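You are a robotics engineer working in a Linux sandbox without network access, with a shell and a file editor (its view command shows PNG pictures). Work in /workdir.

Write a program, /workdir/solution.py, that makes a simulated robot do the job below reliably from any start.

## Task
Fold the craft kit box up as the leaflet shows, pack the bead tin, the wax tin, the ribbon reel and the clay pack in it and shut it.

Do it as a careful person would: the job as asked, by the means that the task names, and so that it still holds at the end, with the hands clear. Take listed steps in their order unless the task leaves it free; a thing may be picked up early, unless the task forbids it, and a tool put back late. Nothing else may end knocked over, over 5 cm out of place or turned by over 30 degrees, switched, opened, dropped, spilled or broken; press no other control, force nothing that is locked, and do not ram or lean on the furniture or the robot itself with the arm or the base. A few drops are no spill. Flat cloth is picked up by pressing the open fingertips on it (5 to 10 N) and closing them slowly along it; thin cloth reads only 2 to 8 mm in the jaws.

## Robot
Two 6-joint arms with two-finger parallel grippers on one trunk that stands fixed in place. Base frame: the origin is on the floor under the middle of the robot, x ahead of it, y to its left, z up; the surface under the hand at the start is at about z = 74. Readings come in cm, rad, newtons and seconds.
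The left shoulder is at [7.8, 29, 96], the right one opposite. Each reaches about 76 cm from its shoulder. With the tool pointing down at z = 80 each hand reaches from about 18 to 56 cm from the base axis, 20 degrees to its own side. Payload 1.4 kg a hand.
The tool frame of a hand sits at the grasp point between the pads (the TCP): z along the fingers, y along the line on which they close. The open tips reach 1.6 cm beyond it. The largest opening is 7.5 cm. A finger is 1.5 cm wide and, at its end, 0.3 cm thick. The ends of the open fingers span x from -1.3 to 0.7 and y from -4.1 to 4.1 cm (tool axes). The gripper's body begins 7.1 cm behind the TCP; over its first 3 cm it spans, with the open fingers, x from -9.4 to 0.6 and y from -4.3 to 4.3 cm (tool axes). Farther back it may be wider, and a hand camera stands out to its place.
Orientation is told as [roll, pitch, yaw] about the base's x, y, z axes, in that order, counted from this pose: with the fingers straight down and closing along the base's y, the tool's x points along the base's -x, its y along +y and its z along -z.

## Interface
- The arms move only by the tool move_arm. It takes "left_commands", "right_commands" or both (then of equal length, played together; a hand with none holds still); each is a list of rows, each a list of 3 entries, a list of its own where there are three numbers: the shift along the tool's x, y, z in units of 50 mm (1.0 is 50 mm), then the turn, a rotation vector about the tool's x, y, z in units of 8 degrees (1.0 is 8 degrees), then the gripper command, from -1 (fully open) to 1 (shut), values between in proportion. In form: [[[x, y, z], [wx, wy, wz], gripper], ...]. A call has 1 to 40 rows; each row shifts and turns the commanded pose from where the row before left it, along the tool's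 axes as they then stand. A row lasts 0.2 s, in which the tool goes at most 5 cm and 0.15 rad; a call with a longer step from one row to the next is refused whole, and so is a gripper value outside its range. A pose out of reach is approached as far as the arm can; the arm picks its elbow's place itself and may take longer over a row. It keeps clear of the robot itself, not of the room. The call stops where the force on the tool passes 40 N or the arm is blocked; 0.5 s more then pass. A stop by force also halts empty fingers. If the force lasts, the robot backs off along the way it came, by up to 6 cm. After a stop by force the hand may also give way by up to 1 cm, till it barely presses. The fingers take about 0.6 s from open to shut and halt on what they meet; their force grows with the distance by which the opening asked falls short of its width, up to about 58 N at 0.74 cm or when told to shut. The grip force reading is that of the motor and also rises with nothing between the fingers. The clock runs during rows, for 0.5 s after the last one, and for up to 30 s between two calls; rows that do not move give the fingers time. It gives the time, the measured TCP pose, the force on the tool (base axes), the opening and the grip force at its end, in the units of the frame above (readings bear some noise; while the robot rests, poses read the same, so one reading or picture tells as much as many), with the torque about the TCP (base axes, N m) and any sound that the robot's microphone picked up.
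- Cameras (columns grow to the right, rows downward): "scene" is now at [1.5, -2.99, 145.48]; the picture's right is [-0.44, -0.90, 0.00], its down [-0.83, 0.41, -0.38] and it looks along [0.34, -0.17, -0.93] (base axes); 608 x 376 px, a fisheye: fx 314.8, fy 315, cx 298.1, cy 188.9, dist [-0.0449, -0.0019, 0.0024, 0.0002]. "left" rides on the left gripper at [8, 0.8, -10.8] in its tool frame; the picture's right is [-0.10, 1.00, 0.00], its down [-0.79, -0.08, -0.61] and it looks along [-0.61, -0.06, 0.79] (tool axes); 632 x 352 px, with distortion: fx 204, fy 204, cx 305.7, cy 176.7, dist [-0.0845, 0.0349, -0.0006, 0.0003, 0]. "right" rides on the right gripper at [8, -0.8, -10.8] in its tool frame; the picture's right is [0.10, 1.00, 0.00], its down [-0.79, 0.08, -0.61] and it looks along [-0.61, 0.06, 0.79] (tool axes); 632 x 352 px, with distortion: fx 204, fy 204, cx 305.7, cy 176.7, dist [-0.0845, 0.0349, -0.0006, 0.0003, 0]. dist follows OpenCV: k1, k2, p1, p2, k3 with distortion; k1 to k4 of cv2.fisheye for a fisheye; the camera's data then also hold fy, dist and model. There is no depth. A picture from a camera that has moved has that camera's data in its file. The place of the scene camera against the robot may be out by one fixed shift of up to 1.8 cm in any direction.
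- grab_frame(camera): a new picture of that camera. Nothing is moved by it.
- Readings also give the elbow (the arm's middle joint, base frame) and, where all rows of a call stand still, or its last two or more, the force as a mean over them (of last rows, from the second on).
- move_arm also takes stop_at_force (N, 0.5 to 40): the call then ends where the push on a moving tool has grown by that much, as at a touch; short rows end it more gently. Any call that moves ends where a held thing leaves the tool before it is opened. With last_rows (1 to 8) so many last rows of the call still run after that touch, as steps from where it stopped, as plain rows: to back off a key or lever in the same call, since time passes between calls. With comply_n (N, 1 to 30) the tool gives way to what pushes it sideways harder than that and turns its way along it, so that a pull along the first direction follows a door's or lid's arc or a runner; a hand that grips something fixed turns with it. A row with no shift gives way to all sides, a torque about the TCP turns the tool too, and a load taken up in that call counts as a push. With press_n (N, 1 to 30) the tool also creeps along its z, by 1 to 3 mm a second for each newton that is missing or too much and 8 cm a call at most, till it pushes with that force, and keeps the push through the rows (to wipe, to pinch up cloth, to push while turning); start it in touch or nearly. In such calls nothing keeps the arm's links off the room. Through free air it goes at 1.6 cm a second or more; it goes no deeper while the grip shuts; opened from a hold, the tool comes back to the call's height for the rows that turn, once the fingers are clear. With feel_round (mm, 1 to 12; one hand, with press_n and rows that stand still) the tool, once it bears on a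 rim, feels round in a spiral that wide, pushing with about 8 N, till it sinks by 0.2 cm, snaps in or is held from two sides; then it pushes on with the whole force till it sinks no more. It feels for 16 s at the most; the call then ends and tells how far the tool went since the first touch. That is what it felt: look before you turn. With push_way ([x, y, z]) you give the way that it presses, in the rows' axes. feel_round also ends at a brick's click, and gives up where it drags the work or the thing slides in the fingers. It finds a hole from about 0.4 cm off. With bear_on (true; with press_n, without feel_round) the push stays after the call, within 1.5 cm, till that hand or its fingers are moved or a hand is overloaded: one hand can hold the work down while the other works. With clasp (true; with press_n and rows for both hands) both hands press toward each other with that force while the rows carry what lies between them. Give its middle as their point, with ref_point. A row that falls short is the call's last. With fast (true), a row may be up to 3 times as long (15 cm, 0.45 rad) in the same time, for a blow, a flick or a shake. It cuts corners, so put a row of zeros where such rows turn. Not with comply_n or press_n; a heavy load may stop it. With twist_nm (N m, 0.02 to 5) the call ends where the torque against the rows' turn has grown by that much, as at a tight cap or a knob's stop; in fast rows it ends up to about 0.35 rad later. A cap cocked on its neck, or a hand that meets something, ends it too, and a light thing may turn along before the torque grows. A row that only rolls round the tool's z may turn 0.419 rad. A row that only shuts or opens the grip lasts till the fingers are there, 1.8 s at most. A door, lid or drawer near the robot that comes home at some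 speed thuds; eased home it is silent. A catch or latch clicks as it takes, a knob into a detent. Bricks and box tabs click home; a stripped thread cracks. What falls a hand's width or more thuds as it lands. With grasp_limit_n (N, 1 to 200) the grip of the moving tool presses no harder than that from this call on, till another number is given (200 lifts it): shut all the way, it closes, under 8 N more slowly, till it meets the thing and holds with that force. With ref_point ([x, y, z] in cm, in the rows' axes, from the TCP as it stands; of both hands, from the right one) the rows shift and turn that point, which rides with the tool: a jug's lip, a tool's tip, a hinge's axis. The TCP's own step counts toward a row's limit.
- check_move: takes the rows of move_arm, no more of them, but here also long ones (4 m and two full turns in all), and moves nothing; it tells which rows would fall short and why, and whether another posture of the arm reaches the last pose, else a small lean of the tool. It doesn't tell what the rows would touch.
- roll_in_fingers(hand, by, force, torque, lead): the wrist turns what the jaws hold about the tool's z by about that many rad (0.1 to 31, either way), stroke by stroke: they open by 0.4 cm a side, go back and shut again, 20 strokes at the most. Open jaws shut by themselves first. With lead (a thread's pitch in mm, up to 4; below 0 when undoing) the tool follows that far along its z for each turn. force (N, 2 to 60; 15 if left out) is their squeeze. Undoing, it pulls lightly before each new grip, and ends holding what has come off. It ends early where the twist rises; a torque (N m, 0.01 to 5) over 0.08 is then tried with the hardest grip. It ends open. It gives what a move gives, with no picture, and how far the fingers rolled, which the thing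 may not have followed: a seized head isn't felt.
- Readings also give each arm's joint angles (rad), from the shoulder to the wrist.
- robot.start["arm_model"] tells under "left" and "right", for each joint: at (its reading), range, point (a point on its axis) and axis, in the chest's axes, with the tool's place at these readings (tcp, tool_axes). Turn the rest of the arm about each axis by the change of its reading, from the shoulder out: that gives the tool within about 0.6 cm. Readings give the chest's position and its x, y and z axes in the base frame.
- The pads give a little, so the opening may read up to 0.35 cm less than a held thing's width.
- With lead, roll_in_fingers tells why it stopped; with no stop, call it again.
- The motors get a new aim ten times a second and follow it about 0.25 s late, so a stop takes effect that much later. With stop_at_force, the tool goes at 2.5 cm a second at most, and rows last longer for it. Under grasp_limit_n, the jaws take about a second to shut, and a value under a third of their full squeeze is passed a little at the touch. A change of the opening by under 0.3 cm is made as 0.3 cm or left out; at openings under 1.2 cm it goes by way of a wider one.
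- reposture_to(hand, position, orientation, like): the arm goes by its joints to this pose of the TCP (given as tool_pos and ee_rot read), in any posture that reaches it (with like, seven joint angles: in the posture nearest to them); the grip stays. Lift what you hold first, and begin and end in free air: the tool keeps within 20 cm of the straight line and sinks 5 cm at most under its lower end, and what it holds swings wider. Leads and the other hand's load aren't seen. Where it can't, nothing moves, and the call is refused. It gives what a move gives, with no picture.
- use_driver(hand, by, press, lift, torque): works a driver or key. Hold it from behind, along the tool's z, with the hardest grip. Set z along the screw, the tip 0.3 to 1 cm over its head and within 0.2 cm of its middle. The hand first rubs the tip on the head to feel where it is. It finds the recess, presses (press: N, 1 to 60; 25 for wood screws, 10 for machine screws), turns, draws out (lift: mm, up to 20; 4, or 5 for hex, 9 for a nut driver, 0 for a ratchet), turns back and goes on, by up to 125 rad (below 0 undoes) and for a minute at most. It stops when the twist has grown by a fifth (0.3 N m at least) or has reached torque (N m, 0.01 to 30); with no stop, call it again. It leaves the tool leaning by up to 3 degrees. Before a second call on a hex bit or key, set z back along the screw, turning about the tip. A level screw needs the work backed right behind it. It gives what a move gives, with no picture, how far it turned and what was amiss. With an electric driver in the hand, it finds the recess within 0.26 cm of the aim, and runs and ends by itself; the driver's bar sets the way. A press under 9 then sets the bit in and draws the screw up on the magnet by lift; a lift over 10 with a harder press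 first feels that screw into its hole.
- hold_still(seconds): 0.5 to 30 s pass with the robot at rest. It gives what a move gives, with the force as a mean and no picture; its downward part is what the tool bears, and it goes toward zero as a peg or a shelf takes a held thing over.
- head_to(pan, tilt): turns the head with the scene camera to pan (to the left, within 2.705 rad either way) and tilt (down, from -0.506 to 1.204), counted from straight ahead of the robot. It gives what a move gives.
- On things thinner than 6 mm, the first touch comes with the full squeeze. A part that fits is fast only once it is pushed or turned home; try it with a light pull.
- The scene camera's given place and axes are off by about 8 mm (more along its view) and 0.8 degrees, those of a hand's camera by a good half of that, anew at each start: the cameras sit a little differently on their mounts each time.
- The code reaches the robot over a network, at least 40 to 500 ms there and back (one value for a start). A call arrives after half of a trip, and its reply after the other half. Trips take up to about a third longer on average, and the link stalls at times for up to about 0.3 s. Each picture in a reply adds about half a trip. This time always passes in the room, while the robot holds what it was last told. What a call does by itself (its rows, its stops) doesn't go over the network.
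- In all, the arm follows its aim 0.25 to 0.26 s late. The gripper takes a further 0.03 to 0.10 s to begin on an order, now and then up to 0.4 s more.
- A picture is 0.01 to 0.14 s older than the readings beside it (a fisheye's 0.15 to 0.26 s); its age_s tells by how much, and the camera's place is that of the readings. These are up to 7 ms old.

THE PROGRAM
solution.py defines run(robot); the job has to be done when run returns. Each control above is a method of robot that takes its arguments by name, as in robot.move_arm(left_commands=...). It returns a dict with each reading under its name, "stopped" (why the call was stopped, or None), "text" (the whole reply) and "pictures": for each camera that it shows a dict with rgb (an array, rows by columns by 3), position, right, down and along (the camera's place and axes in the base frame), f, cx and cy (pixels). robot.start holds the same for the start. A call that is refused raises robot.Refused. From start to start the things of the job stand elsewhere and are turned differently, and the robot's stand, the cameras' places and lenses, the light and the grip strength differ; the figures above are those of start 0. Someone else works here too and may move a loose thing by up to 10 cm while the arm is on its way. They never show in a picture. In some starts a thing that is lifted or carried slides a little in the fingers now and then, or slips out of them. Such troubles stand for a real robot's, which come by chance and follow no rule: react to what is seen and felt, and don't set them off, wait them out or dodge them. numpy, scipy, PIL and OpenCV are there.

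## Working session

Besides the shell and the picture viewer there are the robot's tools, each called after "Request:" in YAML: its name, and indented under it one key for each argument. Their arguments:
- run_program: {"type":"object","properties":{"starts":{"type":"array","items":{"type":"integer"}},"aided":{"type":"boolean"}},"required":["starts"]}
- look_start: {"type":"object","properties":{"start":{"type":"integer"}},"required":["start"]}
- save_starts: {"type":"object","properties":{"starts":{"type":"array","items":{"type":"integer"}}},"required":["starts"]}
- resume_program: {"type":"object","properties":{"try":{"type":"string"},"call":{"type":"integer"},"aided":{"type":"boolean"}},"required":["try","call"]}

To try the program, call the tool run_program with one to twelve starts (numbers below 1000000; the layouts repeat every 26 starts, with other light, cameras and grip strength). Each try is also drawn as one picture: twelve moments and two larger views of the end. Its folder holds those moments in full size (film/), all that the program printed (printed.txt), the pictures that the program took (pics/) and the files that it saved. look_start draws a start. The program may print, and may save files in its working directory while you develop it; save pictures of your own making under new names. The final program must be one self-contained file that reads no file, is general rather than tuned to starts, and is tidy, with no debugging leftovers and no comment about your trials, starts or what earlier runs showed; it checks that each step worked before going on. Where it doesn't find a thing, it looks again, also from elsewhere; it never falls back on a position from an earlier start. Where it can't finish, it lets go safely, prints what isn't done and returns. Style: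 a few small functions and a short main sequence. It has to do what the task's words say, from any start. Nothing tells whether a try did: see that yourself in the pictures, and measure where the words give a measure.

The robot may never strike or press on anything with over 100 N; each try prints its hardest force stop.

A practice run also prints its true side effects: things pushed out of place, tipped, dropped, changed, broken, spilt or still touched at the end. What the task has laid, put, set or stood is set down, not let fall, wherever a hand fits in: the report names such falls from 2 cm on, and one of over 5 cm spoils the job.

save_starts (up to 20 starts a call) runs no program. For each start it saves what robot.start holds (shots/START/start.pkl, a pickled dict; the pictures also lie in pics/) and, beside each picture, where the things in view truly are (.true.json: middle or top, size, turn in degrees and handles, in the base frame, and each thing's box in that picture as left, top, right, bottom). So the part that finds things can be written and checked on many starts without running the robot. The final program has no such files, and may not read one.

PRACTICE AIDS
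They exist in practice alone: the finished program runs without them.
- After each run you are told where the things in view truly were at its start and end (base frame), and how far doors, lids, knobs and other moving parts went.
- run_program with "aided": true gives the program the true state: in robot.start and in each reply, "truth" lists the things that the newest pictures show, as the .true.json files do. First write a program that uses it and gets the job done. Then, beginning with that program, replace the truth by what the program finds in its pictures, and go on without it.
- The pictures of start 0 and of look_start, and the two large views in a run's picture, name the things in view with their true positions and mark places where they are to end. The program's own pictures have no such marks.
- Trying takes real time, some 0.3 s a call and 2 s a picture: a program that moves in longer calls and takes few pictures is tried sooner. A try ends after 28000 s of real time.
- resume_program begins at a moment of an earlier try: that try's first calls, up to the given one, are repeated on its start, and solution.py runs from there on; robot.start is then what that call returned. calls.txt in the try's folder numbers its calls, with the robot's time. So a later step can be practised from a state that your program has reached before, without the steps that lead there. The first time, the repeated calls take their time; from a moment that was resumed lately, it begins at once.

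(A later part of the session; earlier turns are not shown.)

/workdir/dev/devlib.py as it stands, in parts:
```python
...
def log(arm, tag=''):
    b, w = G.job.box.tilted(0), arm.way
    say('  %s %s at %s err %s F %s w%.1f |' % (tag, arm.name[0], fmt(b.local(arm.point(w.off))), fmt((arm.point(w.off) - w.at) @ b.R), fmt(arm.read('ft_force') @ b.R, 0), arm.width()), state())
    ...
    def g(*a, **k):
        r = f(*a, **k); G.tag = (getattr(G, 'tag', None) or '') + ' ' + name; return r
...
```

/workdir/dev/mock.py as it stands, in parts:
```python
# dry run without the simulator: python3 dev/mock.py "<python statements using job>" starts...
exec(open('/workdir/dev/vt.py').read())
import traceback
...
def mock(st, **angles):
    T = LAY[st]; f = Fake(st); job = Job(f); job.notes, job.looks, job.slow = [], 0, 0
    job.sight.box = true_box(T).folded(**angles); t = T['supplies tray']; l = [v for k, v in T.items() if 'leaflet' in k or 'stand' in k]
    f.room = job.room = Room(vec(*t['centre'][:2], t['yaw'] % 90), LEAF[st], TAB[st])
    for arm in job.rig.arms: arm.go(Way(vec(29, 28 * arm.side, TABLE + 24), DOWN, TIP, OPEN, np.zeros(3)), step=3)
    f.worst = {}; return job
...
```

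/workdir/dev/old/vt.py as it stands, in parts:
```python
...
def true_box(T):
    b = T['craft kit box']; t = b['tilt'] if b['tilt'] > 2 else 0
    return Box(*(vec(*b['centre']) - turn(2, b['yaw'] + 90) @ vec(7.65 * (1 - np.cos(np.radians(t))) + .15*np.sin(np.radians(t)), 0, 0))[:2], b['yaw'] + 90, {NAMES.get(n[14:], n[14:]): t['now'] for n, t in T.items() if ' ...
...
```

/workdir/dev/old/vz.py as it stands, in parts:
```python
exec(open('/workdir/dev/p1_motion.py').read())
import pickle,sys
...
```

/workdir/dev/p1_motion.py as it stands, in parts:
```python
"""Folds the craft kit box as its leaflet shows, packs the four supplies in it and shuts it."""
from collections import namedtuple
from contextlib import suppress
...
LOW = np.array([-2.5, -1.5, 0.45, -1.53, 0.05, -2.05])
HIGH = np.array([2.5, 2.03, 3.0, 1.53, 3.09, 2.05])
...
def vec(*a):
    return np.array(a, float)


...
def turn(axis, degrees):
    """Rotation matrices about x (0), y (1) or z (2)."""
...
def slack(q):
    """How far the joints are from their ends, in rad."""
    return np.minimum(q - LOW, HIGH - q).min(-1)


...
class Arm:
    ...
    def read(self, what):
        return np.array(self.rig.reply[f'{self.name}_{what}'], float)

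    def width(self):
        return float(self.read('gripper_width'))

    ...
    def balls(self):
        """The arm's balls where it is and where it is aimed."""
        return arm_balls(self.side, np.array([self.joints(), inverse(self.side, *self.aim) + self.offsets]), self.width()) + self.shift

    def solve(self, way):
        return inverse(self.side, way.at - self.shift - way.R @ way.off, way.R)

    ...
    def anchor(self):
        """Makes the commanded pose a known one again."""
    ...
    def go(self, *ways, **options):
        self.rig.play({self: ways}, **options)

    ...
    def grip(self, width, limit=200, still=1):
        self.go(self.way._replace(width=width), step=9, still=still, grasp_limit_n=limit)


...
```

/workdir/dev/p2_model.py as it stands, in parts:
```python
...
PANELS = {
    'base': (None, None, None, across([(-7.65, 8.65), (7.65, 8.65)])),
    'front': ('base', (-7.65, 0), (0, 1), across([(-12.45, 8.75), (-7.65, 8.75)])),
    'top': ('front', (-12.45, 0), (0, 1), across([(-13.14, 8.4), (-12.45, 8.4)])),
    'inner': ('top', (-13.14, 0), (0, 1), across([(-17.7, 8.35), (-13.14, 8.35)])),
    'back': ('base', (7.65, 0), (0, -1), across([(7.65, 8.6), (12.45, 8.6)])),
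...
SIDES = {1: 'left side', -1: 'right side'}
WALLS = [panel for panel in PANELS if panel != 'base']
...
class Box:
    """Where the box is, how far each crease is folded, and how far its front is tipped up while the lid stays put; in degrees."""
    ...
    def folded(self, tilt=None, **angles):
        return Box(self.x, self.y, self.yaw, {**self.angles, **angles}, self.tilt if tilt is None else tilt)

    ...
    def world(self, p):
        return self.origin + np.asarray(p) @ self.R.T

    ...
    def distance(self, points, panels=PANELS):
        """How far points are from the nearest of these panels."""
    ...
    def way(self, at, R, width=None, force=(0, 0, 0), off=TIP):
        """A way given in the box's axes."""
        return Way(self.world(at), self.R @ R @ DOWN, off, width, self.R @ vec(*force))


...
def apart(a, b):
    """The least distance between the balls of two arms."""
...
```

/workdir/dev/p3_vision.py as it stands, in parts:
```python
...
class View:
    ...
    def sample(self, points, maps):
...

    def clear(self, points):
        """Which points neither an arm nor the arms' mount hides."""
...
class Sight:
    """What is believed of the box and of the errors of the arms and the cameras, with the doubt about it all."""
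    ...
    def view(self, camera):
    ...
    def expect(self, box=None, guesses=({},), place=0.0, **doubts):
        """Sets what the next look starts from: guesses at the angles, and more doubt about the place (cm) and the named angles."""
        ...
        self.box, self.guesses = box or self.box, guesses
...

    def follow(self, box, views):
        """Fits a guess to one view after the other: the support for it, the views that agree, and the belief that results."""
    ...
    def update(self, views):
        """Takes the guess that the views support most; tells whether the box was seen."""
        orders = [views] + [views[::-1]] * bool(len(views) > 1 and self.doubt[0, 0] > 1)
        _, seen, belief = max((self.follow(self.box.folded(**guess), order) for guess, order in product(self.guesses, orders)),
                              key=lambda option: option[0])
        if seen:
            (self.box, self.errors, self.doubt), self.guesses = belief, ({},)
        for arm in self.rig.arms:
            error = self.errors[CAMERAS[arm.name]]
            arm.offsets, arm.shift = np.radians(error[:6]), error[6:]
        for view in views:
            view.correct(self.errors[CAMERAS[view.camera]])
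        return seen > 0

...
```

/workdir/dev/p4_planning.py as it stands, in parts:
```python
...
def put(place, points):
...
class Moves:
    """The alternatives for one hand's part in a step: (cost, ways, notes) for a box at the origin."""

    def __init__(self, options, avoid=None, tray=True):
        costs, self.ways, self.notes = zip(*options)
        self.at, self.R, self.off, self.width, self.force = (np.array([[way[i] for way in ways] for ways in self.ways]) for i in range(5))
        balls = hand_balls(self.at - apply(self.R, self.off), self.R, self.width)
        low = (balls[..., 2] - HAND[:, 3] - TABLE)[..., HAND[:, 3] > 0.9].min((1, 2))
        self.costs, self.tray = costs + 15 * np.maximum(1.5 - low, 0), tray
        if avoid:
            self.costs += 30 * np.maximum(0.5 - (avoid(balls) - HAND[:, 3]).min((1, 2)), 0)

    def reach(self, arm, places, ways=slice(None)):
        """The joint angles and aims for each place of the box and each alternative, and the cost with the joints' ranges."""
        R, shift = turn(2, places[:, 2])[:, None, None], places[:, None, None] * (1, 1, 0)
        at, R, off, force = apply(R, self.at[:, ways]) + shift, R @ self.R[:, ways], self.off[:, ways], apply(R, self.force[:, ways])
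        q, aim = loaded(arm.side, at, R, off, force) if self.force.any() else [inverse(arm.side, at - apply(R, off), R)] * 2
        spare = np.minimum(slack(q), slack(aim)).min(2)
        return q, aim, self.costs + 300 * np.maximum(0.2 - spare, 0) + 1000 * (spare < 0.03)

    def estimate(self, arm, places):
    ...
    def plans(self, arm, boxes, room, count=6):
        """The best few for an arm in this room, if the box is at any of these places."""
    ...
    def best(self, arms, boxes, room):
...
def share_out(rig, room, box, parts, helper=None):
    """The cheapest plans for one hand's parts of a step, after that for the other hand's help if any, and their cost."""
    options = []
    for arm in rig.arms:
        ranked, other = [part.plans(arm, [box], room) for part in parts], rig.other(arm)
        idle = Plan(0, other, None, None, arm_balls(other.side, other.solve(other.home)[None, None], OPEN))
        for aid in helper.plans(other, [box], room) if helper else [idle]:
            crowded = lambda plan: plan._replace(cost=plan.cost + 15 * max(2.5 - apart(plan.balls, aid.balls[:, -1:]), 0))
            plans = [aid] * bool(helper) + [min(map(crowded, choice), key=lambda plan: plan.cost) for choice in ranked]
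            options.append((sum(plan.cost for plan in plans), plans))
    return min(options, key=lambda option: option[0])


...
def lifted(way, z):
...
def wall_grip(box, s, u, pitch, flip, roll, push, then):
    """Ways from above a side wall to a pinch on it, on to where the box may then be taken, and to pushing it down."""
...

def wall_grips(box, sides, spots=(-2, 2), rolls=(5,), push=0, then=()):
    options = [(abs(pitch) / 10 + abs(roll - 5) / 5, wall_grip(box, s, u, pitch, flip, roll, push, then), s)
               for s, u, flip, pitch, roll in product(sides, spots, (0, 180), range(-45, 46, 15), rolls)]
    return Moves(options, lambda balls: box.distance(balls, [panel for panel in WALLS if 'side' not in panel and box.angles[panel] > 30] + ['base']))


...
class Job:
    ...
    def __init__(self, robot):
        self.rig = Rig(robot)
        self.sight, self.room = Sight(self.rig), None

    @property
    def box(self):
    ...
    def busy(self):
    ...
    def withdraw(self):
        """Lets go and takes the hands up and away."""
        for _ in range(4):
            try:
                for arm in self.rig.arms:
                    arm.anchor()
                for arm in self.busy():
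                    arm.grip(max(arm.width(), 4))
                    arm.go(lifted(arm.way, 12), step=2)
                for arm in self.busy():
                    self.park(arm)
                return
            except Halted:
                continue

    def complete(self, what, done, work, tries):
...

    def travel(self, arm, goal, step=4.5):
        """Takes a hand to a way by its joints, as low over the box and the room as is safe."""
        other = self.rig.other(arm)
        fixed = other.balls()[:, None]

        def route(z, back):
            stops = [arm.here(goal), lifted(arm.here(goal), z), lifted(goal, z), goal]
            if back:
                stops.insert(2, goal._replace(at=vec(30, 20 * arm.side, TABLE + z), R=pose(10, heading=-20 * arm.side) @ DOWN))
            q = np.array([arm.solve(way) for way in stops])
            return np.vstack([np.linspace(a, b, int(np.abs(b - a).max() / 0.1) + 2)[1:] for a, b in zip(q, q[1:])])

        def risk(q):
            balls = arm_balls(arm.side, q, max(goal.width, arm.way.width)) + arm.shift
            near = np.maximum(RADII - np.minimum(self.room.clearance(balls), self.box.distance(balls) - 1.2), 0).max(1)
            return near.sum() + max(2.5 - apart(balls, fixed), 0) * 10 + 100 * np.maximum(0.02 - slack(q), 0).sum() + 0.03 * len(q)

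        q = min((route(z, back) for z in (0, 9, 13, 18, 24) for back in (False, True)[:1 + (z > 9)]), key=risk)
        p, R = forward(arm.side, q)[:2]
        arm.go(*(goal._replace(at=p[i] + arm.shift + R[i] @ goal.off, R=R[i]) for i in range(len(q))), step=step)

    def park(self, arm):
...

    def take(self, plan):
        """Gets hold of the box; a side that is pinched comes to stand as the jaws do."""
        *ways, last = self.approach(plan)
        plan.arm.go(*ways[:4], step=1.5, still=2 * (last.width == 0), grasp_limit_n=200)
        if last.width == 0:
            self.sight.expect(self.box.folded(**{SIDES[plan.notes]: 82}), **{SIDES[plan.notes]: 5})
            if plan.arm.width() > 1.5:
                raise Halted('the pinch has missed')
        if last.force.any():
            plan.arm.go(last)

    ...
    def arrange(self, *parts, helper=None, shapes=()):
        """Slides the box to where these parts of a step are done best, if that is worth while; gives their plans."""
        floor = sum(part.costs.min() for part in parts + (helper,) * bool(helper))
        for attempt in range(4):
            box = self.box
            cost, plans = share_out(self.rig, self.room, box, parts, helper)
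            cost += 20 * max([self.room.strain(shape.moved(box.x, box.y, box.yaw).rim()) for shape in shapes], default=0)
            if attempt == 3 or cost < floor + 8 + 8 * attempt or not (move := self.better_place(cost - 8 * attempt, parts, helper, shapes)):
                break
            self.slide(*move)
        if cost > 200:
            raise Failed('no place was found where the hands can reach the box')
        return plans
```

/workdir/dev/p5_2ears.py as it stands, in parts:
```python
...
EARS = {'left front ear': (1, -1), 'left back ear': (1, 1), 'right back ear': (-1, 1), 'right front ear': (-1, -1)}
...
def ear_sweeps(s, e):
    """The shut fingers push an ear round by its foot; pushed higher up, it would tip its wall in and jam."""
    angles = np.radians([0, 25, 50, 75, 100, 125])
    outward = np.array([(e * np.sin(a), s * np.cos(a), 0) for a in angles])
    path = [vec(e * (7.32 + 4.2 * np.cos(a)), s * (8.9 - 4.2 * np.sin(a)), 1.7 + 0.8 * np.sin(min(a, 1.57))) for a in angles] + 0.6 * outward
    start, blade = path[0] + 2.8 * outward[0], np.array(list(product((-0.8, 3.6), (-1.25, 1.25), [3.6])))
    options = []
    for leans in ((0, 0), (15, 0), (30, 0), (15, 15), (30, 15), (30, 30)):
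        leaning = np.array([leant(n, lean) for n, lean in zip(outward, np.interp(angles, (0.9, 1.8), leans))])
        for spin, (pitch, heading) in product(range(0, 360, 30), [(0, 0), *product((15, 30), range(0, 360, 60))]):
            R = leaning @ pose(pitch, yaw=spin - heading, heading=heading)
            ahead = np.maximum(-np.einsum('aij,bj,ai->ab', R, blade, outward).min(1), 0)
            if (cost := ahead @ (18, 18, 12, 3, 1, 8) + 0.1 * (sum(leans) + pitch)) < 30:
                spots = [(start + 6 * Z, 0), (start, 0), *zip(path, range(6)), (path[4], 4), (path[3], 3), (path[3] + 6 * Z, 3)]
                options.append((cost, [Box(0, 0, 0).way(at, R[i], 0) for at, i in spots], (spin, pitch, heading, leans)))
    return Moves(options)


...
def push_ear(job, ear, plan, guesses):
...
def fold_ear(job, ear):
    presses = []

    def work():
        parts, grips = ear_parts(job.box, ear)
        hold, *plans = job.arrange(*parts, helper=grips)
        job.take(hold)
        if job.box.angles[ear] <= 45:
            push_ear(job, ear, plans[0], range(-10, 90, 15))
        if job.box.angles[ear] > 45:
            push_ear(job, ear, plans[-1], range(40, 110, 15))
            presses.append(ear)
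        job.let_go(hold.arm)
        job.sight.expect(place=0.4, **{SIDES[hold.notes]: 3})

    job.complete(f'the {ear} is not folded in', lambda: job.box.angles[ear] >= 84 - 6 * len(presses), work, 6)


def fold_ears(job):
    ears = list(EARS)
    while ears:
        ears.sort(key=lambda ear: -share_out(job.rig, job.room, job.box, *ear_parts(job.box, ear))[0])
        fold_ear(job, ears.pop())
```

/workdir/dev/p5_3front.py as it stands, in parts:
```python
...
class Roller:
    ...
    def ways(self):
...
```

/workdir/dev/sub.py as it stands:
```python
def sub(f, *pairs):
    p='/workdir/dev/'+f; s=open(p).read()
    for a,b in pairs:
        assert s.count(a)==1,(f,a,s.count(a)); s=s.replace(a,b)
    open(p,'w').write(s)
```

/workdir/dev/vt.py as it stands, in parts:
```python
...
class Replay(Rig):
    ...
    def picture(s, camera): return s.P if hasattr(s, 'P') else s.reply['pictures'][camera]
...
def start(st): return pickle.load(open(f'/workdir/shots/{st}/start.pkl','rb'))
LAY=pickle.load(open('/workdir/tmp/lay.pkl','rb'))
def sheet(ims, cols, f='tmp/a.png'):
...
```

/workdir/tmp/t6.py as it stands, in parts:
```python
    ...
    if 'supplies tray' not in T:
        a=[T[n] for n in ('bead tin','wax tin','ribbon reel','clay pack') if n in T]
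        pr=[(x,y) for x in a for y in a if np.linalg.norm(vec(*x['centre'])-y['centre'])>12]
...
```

```bash
cd /workdir; cat > tmp/e.py <<'E'
exec(open('dev/sub.py').read())
sub('p3_vision.py',
('''        orders = [views] + [views[::-1]] * bool(len(views) > 1 and self.doubt[0, 0] > 1)
        _, seen, belief = max((self.follow(self.box.folded(**guess), order) for guess, order in product(self.guesses, orders)),
                              key=lambda option: option[0])
''','''        views = sorted(views, key=lambda view: (view.camera == 'scene') != (self.doubt[0, 0] > 1))
        _, seen, belief = max((self.follow(self.box.folded(**guess), views) for guess in self.guesses), key=lambda option: option[0])
'''),
('"""Takes the guess that the views support most; tells whether the box was seen."""','"""Takes the guess that the views support most, the whole scene first if the place is in doubt; tells whether the box was seen."""'))
E
python3 tmp/e.py; cat > tmp/t.py <<'E'
exec(open('dev/vt.py').read())
ims=[]
for st in (0,1,2,4,10,13,14,18,19,21,23,25):
    T=LAY[st]; t=vec(*T['supplies tray']['centre']); r=Replay(start(st)); g=Sight(r)
    for c in ('scene','right'):
        v=g.view(c); a=np.arange(-15,15,.12); P=np.stack(np.broadcast_arrays(t[0]-a[:,None],t[1]-a[None],76.2),-1)
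        im=v.sample(P,v.picture['rgb'])[...,::-1].copy(); cv2.putText(im,str(st),(3,15),0,.5,(0,0,255),2); ims.append(im)
sheet(ims,6)
for st in range(26):
    T=LAY[st]; print(st,*['%s(%.0f,%.0f)%.0f'%(n[:4],*T[n]['centre'][:2],np.hypot(T[n]['centre'][0]-6,T[n]['centre'][1]+30)) for n in ('bead tin','wax tin','ribbon reel','clay pack') if n in T], end=' | ' if st%2==0 else '\n')
print([n for n in LAY[0] if 'craft' not in n], LAY[0]['clay pack'])
E
python3 tmp/t.py
```

```text
0 bead(58,-12)55 wax (49,-11)47 ribb(56,-22)51 clay(47,-20)42 | 1 bead(58,-7)57 wax (66,-2)66 ribb(52,0)55 clay(60,6)65
2 bead(44,-21)39 wax (42,-30)36 ribb(54,-24)48 clay(51,-33)45 | 3 bead(66,-15)62 wax (66,-5)65 ribb(56,-15)52 clay(56,-5)56
4 bead(44,-6)45 wax (34,-2)40 ribb(40,-15)38 clay(31,-12)31 | 5 bead(50,-24)44 wax (54,-16)50 ribb(41,-21)36 clay(45,-12)43
6 bead(55,1)58 wax (60,-7)58 ribb(64,6)68 clay(68,-3)68 | 7 bead(50,-12)47 wax (42,-17)38 ribb(55,-20)50 clay(47,-25)41
8 bead(61,-19)56 wax (53,-13)50 ribb(55,-26)49 clay(48,-20)43 | 9 bead(40,-6)42 wax (32,-11)32 ribb(46,-14)42 clay(37,-19)33
10 bead(37,-10)37 wax (36,-20)32 ribb(47,-12)45 clay(46,-21)40 | 11 bead(32,-17)29 wax (42,-17)38 ribb(32,-8)34 clay(41,-7)42
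12 bead(28,-21)24 wax (35,-27)30 ribb(34,-13)32 clay(41,-19)37 | 13 bead(41,-23)36 wax (49,-29)43 ribb(47,-15)44 clay(55,-21)49
14 bead(61,5)65 wax (56,-3)56 ribb(69,0)70 clay(64,-8)62 | 15 bead(55,-6)55 wax (62,-12)59 ribb(62,1)64 clay(69,-6)68
16 bead(54,-19)49 wax (46,-13)44 ribb(48,-27)42 clay(40,-21)35 | 17 bead(51,-32)45 wax (52,-23)47 ribb(42,-31)36 clay(43,-22)38
18 bead(45,-19)40 wax (45,-9)44 ribb(35,-19)31 clay(35,-9)36 | 19 bead(48,-12)45 wax (56,-17)51 ribb(52,-4)53 clay(61,-9)59
20 bead(59,-4)59 wax (68,-7)66 ribb(62,5)66 clay(71,2)72 | 21 bead(58,2)61 wax (50,-4)52 ribb(64,-5)63 clay(57,-11)54
22 bead(42,-22)36 wax (48,-29)42 ribb(49,-16)45 clay(55,-23)49 | 23 bead(32,-12)31 wax (35,-22)30 ribb(41,-10)41 clay(44,-19)39
24 bead(46,-11)44 wax (36,-10)36 ribb(45,-20)40 clay(35,-19)31 | 25 bead(44,-15)41 wax (40,-7)41 ribb(35,-20)31 clay(31,-11)32
['bead tin', 'wax tin', 'ribbon reel', 'clay pack', 'supplies tray'] {'name': 'clay pack', 'centre': [47.0, -20.1, 75.3], 'size': [5.6, 3.8, 1.8], 'yaw': 171.0, 'tilt': 0, 'foot_top_z': [74.4, 76.2], 'box': [125, 170, 156, 196]}
```

View /workdir/tmp/a.png

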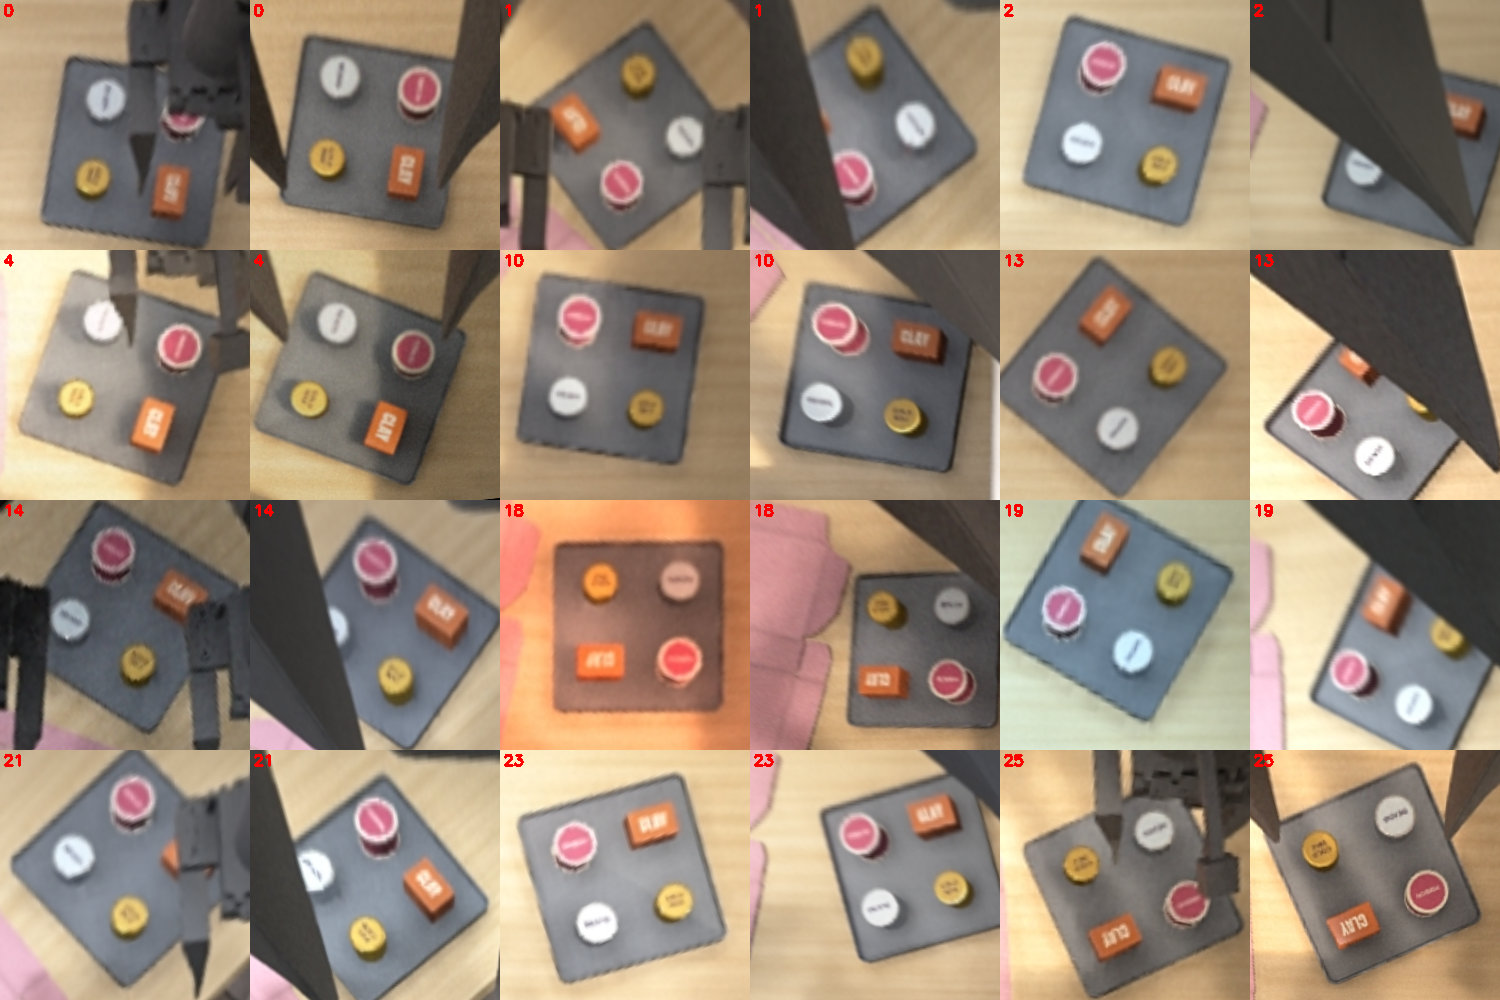

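```bash
cd /workdir; cat > tmp/t.py <<'E'
exec(open('dev/vt.py').read())
np.set_printoptions(precision=2)
N=('bead tin','wax tin','ribbon reel','clay pack'); D={}
ring=lambda r:turn(2,np.arange(0,360,20))[...,0]*r
for st in range(26):
    T=LAY[st]; t=T['supplies tray']; r=Replay(start(st)); g=Sight(r)
    for c in ('scene','right'):
        v=g.view(c); L=np.log(cv2.GaussianBlur(v.rgb,(0,0),.7)+10).astype(np.float32)
        pl=vec(*t['centre'][:2],t['yaw']); P=put(pl,np.array([(a,b,74.4) for a in (-8,-4,0,4,8) for b in (-8,0,8)])); ok=v.clear(P)&(v.sample(P[None],v.rgb)[0].sum(-1)>0)
        if ok.sum()<8: continue
        w=np.median(v.sample(P[None],L)[0][ok],0)
        def f(P):
            if not v.clear(P).all(): return None
            x=np.median(v.sample(P[None],L)[0],0)-w; return vec(x[0]-x[1],x[1]-x[2],x.mean()) if v.sample(P[None],v.rgb).min()>0 else None
        for n in N:
            p=vec(*T[n]['centre'][:2],76.2); best=None
            for d in product((-1,-.5,0,.5,1),repeat=2):
                a,b=f(p+vec(*d,0)+ring(1.5)),f(p+vec(*d,0)+ring(3.2))
                if a is not None and b is not None:
                    s=np.abs(v.sample((p+vec(*d,0)+ring(1.5))[None],L)[0]-w).mean()
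                    if best is None or s>best[0]: best=(s,a)
            if best: D.setdefault(n,[]).append((*best[1],st,c=='scene'))
        for n,P in (('card',true_box(T).world(ring(4))),('table',put(pl,ring(17))+74*Z)):
            a=f(P[v.clear(P)]) if v.clear(P).sum()>5 else None
            if a is not None: D.setdefault(n,[]).append((*a,st,c=='scene'))
for n,x in D.items():
    x=np.array(x); m=np.median(x[:,:3],0); o=np.argsort(-np.abs(x[:,:2]-m[:2]).max(1))[:3]; print(n,len(x),m,'p5',np.percentile(x[:,:3],5,0),'p95',np.percentile(x[:,:3],95,0),*x[o])
E
python3 tmp/t.py
```

```text
bead tin 39 [-0.02  0.01  0.53] p5 [-0.09 -0.07 -0.16] p95 [0.02 0.1  0.66] [0.12 0.24 0.36 9.   0.  ] [ 0.12  0.23  0.25 23.    0.  ] [-0.13 -0.07  0.06 11.    1.  ]
wax tin 40 [ 0.18  0.5  -0.03] p5 [-0.    0.   -0.28] p95 [0.23 0.55 0.23] [ 0.28 -0.09  0.23 18.    0.  ] [ 0.05 -0.03 -0.27 24.    0.  ] [-0.    0.   -0.04 23.    0.  ]
ribbon reel 41 [ 0.38 -0.06  0.18] p5 [ 0.01 -0.13 -0.08] p95 [0.55 0.04 0.42] [ 0.   -0.08 -0.03 19.    1.  ] [ 0.01 -0.04 -0.   15.    0.  ] [ 0.01  0.02 -0.49  5.    0.  ]
clay pack 45 [0.41 0.33 0.04] p5 [ 0.11  0.08 -0.33] p95 [0.51 0.42 0.35] [ 0.01  0.01 -0.1  23.    0.  ] [ 0.36 -0.06  0.04 11.    1.  ] [0.04 0.08 0.13 1.   0.  ]
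card 38 [ 0.2  -0.03  0.52] p5 [ 0.04 -0.08  0.43] p95 [0.27 0.01 0.73] [ 0.   -0.05  0.43 18.    1.  ] [ 0.03 -0.1   0.55 11.    1.  ] [ 0.04 -0.    0.52 13.    0.  ]
table 49 [0.14 0.23 0.36] p5 [0.06 0.11 0.26] p95 [0.19 0.27 0.48] [ 0.24  0.08  0.34 18.    0.  ] [ 0.01  0.17  0.32 11.    1.  ] [ 0.15  0.11  0.38 16.    0.  ]
```

```bash
cd /workdir; cat > tmp/e.py <<'E'
exec(open('dev/sub.py').read())
sub('p4_planning.py',
('''    """The alternatives for one hand's part in a step: (cost, ways, notes) for a box at the origin."""

    def __init__(self, options, avoid=None, tray=True):
''','''    """The alternatives for one hand's part in a step: (cost, ways, notes) for a box at the origin.

    avoid tells how far points are from what the hand must not touch; abreast ways are played along with the other hand's."""

    def __init__(self, options, avoid=None, tray=True, sides=(1, -1), abreast=False):
'''),
("self.costs, self.tray = costs + 15 * np.maximum(1.5 - low, 0), tray", "self.costs, self.tray, self.sides, self.abreast = costs + 15 * np.maximum(1.5 - low, 0), tray, sides, abreast"),
('''    def reach(self, arm, places, ways=slice(None)):''','''    def shun(self, plan):
        """Makes the alternatives dearer that turn the hand much as this one does."""
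        self.costs += 12 * (np.sum(self.R[:, 1] * plan.ways[1].R, (1, 2)) > 2.2)

    def reach(self, arm, places, ways=slice(None)):'''),
('''        spare = np.minimum(slack(q), slack(aim)).min(2)
        return q, aim, self.costs + 300 * np.maximum(0.2 - spare, 0) + 1000 * (spare < 0.03)
''','''        spare, stretched = np.minimum(slack(q), slack(aim)).min(2), np.maximum(0.85 - q[..., 2].min(2), 0)
        return q, aim, self.costs + 200 * np.maximum(0.2 - spare, 0) + 50 * stretched + 1000 * ((spare < 0.02) | (arm.side not in self.sides))
'''),
('''            crowded = lambda plan: plan._replace(cost=plan.cost + 15 * max(2.5 - apart(plan.balls, aid.balls[:, -1:]), 0))
''','''            beside = aid.balls if helper and helper.abreast else aid.balls[:, -1:]
            crowded = lambda plan: plan._replace(cost=plan.cost + 15 * max(2.5 - apart(plan.balls, beside), 0))
'''),
('''def wall_grips(box, sides, spots=(-2, 2), rolls=(5,), push=0, then=()):
    options = [(abs(pitch) / 10 + abs(roll - 5) / 5, wall_grip(box, s, u, pitch, flip, roll, push, then), s)
               for s, u, flip, pitch, roll in product(sides, spots, (0, 180), range(-45, 46, 15), rolls)]
    return Moves(options, lambda balls: box.distance(balls, [panel for panel in WALLS if 'side' not in panel and box.angles[panel] > 30] + ['base']))
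''','''def wall_grips(box, sides, spots=(-2, 2), rolls=(5,), push=0, then=(), shapes=()):
    """The hand keeps clear of the rest of the box, also of these shapes that it is folded into meanwhile."""
    options = [(abs(pitch) / 10 + abs(roll - 5) / 5, wall_grip(box, s, u, pitch, flip, roll, push, then), (s, 87 - roll))
               for s, u, flip, pitch, roll in product(sides, spots, (0, 180), range(-45, 46, 15), rolls)]
    panels = [panel for panel in PANELS if 'side' not in panel and ('ear' not in panel or box.angles[panel] > 30)]
    return Moves(options, lambda balls: np.hstack([box.distance(balls[:, :4], panels)] + [shape.distance(balls[:, -1:], panels) - 0.8 for shape in shapes]))
'''),
("        self.sight, self.room = Sight(self.rig), None\n", "        self.sight, self.room, self.overfolds = Sight(self.rig), None, Counter()\n"),
('''        """Lets go and takes the hands up and away."""
        for _ in range(4):
            try:
                for arm in self.rig.arms:
                    arm.anchor()
                for arm in self.busy():
                    arm.grip(max(arm.width(), 4))
                    arm.go(lifted(arm.way, 12), step=2)
                for arm in self.busy():
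                    self.park(arm)
                return
            except Halted:
                continue
''','''        """Lets go and takes the hands up and away; if they are in each other's way, to the side first."""
        for aside in (0, 3, 5, 8):
            for arm in self.busy():
                arm.anchor()
            for arm in self.busy():
                with suppress(Halted):
                    arm.grip(max(arm.width(), 4))
                    arm.go(lifted(arm.way._replace(at=arm.way.at + vec(0, aside * arm.side, 0)), 12), step=2)
            for arm in self.busy():
                with suppress(Halted):
                    self.park(arm)
'''),
("    def travel(self, arm, goal, step=4.5):", "    def travel(self, arm, goal, step=4.5, berth=1.2):"),
("            q = np.array([arm.solve(way) for way in stops])\n", "            q = np.clip([arm.solve(way) for way in stops], LOW + 0.02, HIGH - 0.02)\n"),
("self.box.distance(balls) - 1.2), 0).max(1)", "self.box.distance(balls) - berth), 0).max(1)"),
(" * 10 + 100 * np.maximum(0.02 - slack(q), 0).sum() + 0.03 * len(q)", " * 10 + 0.03 * len(q)"),
('''            self.sight.expect(self.box.folded(**{SIDES[plan.notes]: 82}), **{SIDES[plan.notes]: 5})
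''','''            s, angle = plan.notes
            if self.box.angles['front'] < 80:
                self.sight.expect(self.box.folded(**{SIDES[s]: angle}), **{SIDES[s]: 5})
'''),
("    def take(self, plan):\n", "    def take(self, plan):\n"),
("        if cost > 200:", "        if cost > 120:"))
sub('p1_motion.py', ("from collections import namedtuple", "from collections import Counter, namedtuple"))
sub('p5_2ears.py',
("path = [vec(e * (7.32 + 4.2 * np.cos(a)), s * (8.9 - 4.2 * np.sin(a)),", "path = [vec(e * (7.32 + 4 * np.cos(a)), s * (8.9 - 3.2 * np.sin(a)),"),
('''                spots = [(start + 6 * Z, 0), (start, 0), *zip(path, range(6)), (path[4], 4), (path[3], 3), (path[3] + 6 * Z, 3)]
                options.append((cost, [Box(0, 0, 0).way(at, R[i], 0) for at, i in spots], (spin, pitch, heading, leans)))
''','''                options.append((cost, [Box(0, 0, 0).way(at, R[i], 0, -push * outward[i]) for at, i, push in spots], (spin, pitch, heading, leans)))
'''),
('''    options = []
    for leans in (''','''    spots = [(start + 6 * Z, 0, 0), (start, 0, 0), *zip(path, range(6), (0, 3, 4, 4, 4, 3)), (path[3], 3, 0), (path[2], 2, 0), (path[2] + 6 * Z, 2, 0)]
    options = []
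    for leans in ('''),
('''    presses = []

    def work():
        parts, grips''','''    def work():
        parts, grips'''),
('''        if job.box.angles[ear] > 45:
            push_ear(job, ear, plans[-1], range(40, 110, 15))
            presses.append(ear)
''','''        if job.box.angles[ear] > 45:
            push_ear(job, ear, plans[-1], range(40, 110, 15))
            job.overfolds[ear] += 1
        else:
            parts[0].shun(plans[0])
'''),
("SIDES[hold.notes]: 3", "SIDES[hold.notes[0]]: 3"),
("84 - 6 * len(presses)", "84 - 4 * job.overfolds[ear]"),
('''    ears = list(EARS)
''','''    ears = [ear for ear in EARS if job.box.angles[ear] < 84 - 4 * job.overfolds[ear] or not job.overfolds[ear]]
'''))
E
python3 tmp/e.py; grep -n "tilted" dev/p*.py
```

```text
dev/p5_1flaps.py:16:        self.box, self.flip, self.slant, self.axes = box.tilted(0), flip, slant, turn(2, heading)
dev/p5_1flaps.py:20:        """The inner finger is so far behind the crease, and the hand is tilted so that the outer finger rises."""
dev/p5_3front.py:26:        ways = [self.box.tilted(TILT).way(vec(-20.5, self.v, z), self.hand(self.lean + TILT), 0, off=pad) for z in (6, 0.3)]
dev/p5_3front.py:28:            shape = self.box.tilted(tilt).folded(front=front, top=top, inner=inner)
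dev/p5_3front.py:49:    held = [carried(grip, roller.box, roller.box.tilted(row[0])) for row in ROLL[:6]]
dev/p5_3front.py:82:        hold, roll = job.arrange(rollers(), helper=wall_grips(shape, SIDES, (2, 3), (0,), 18, [shape.tilted(TILT)]))
```

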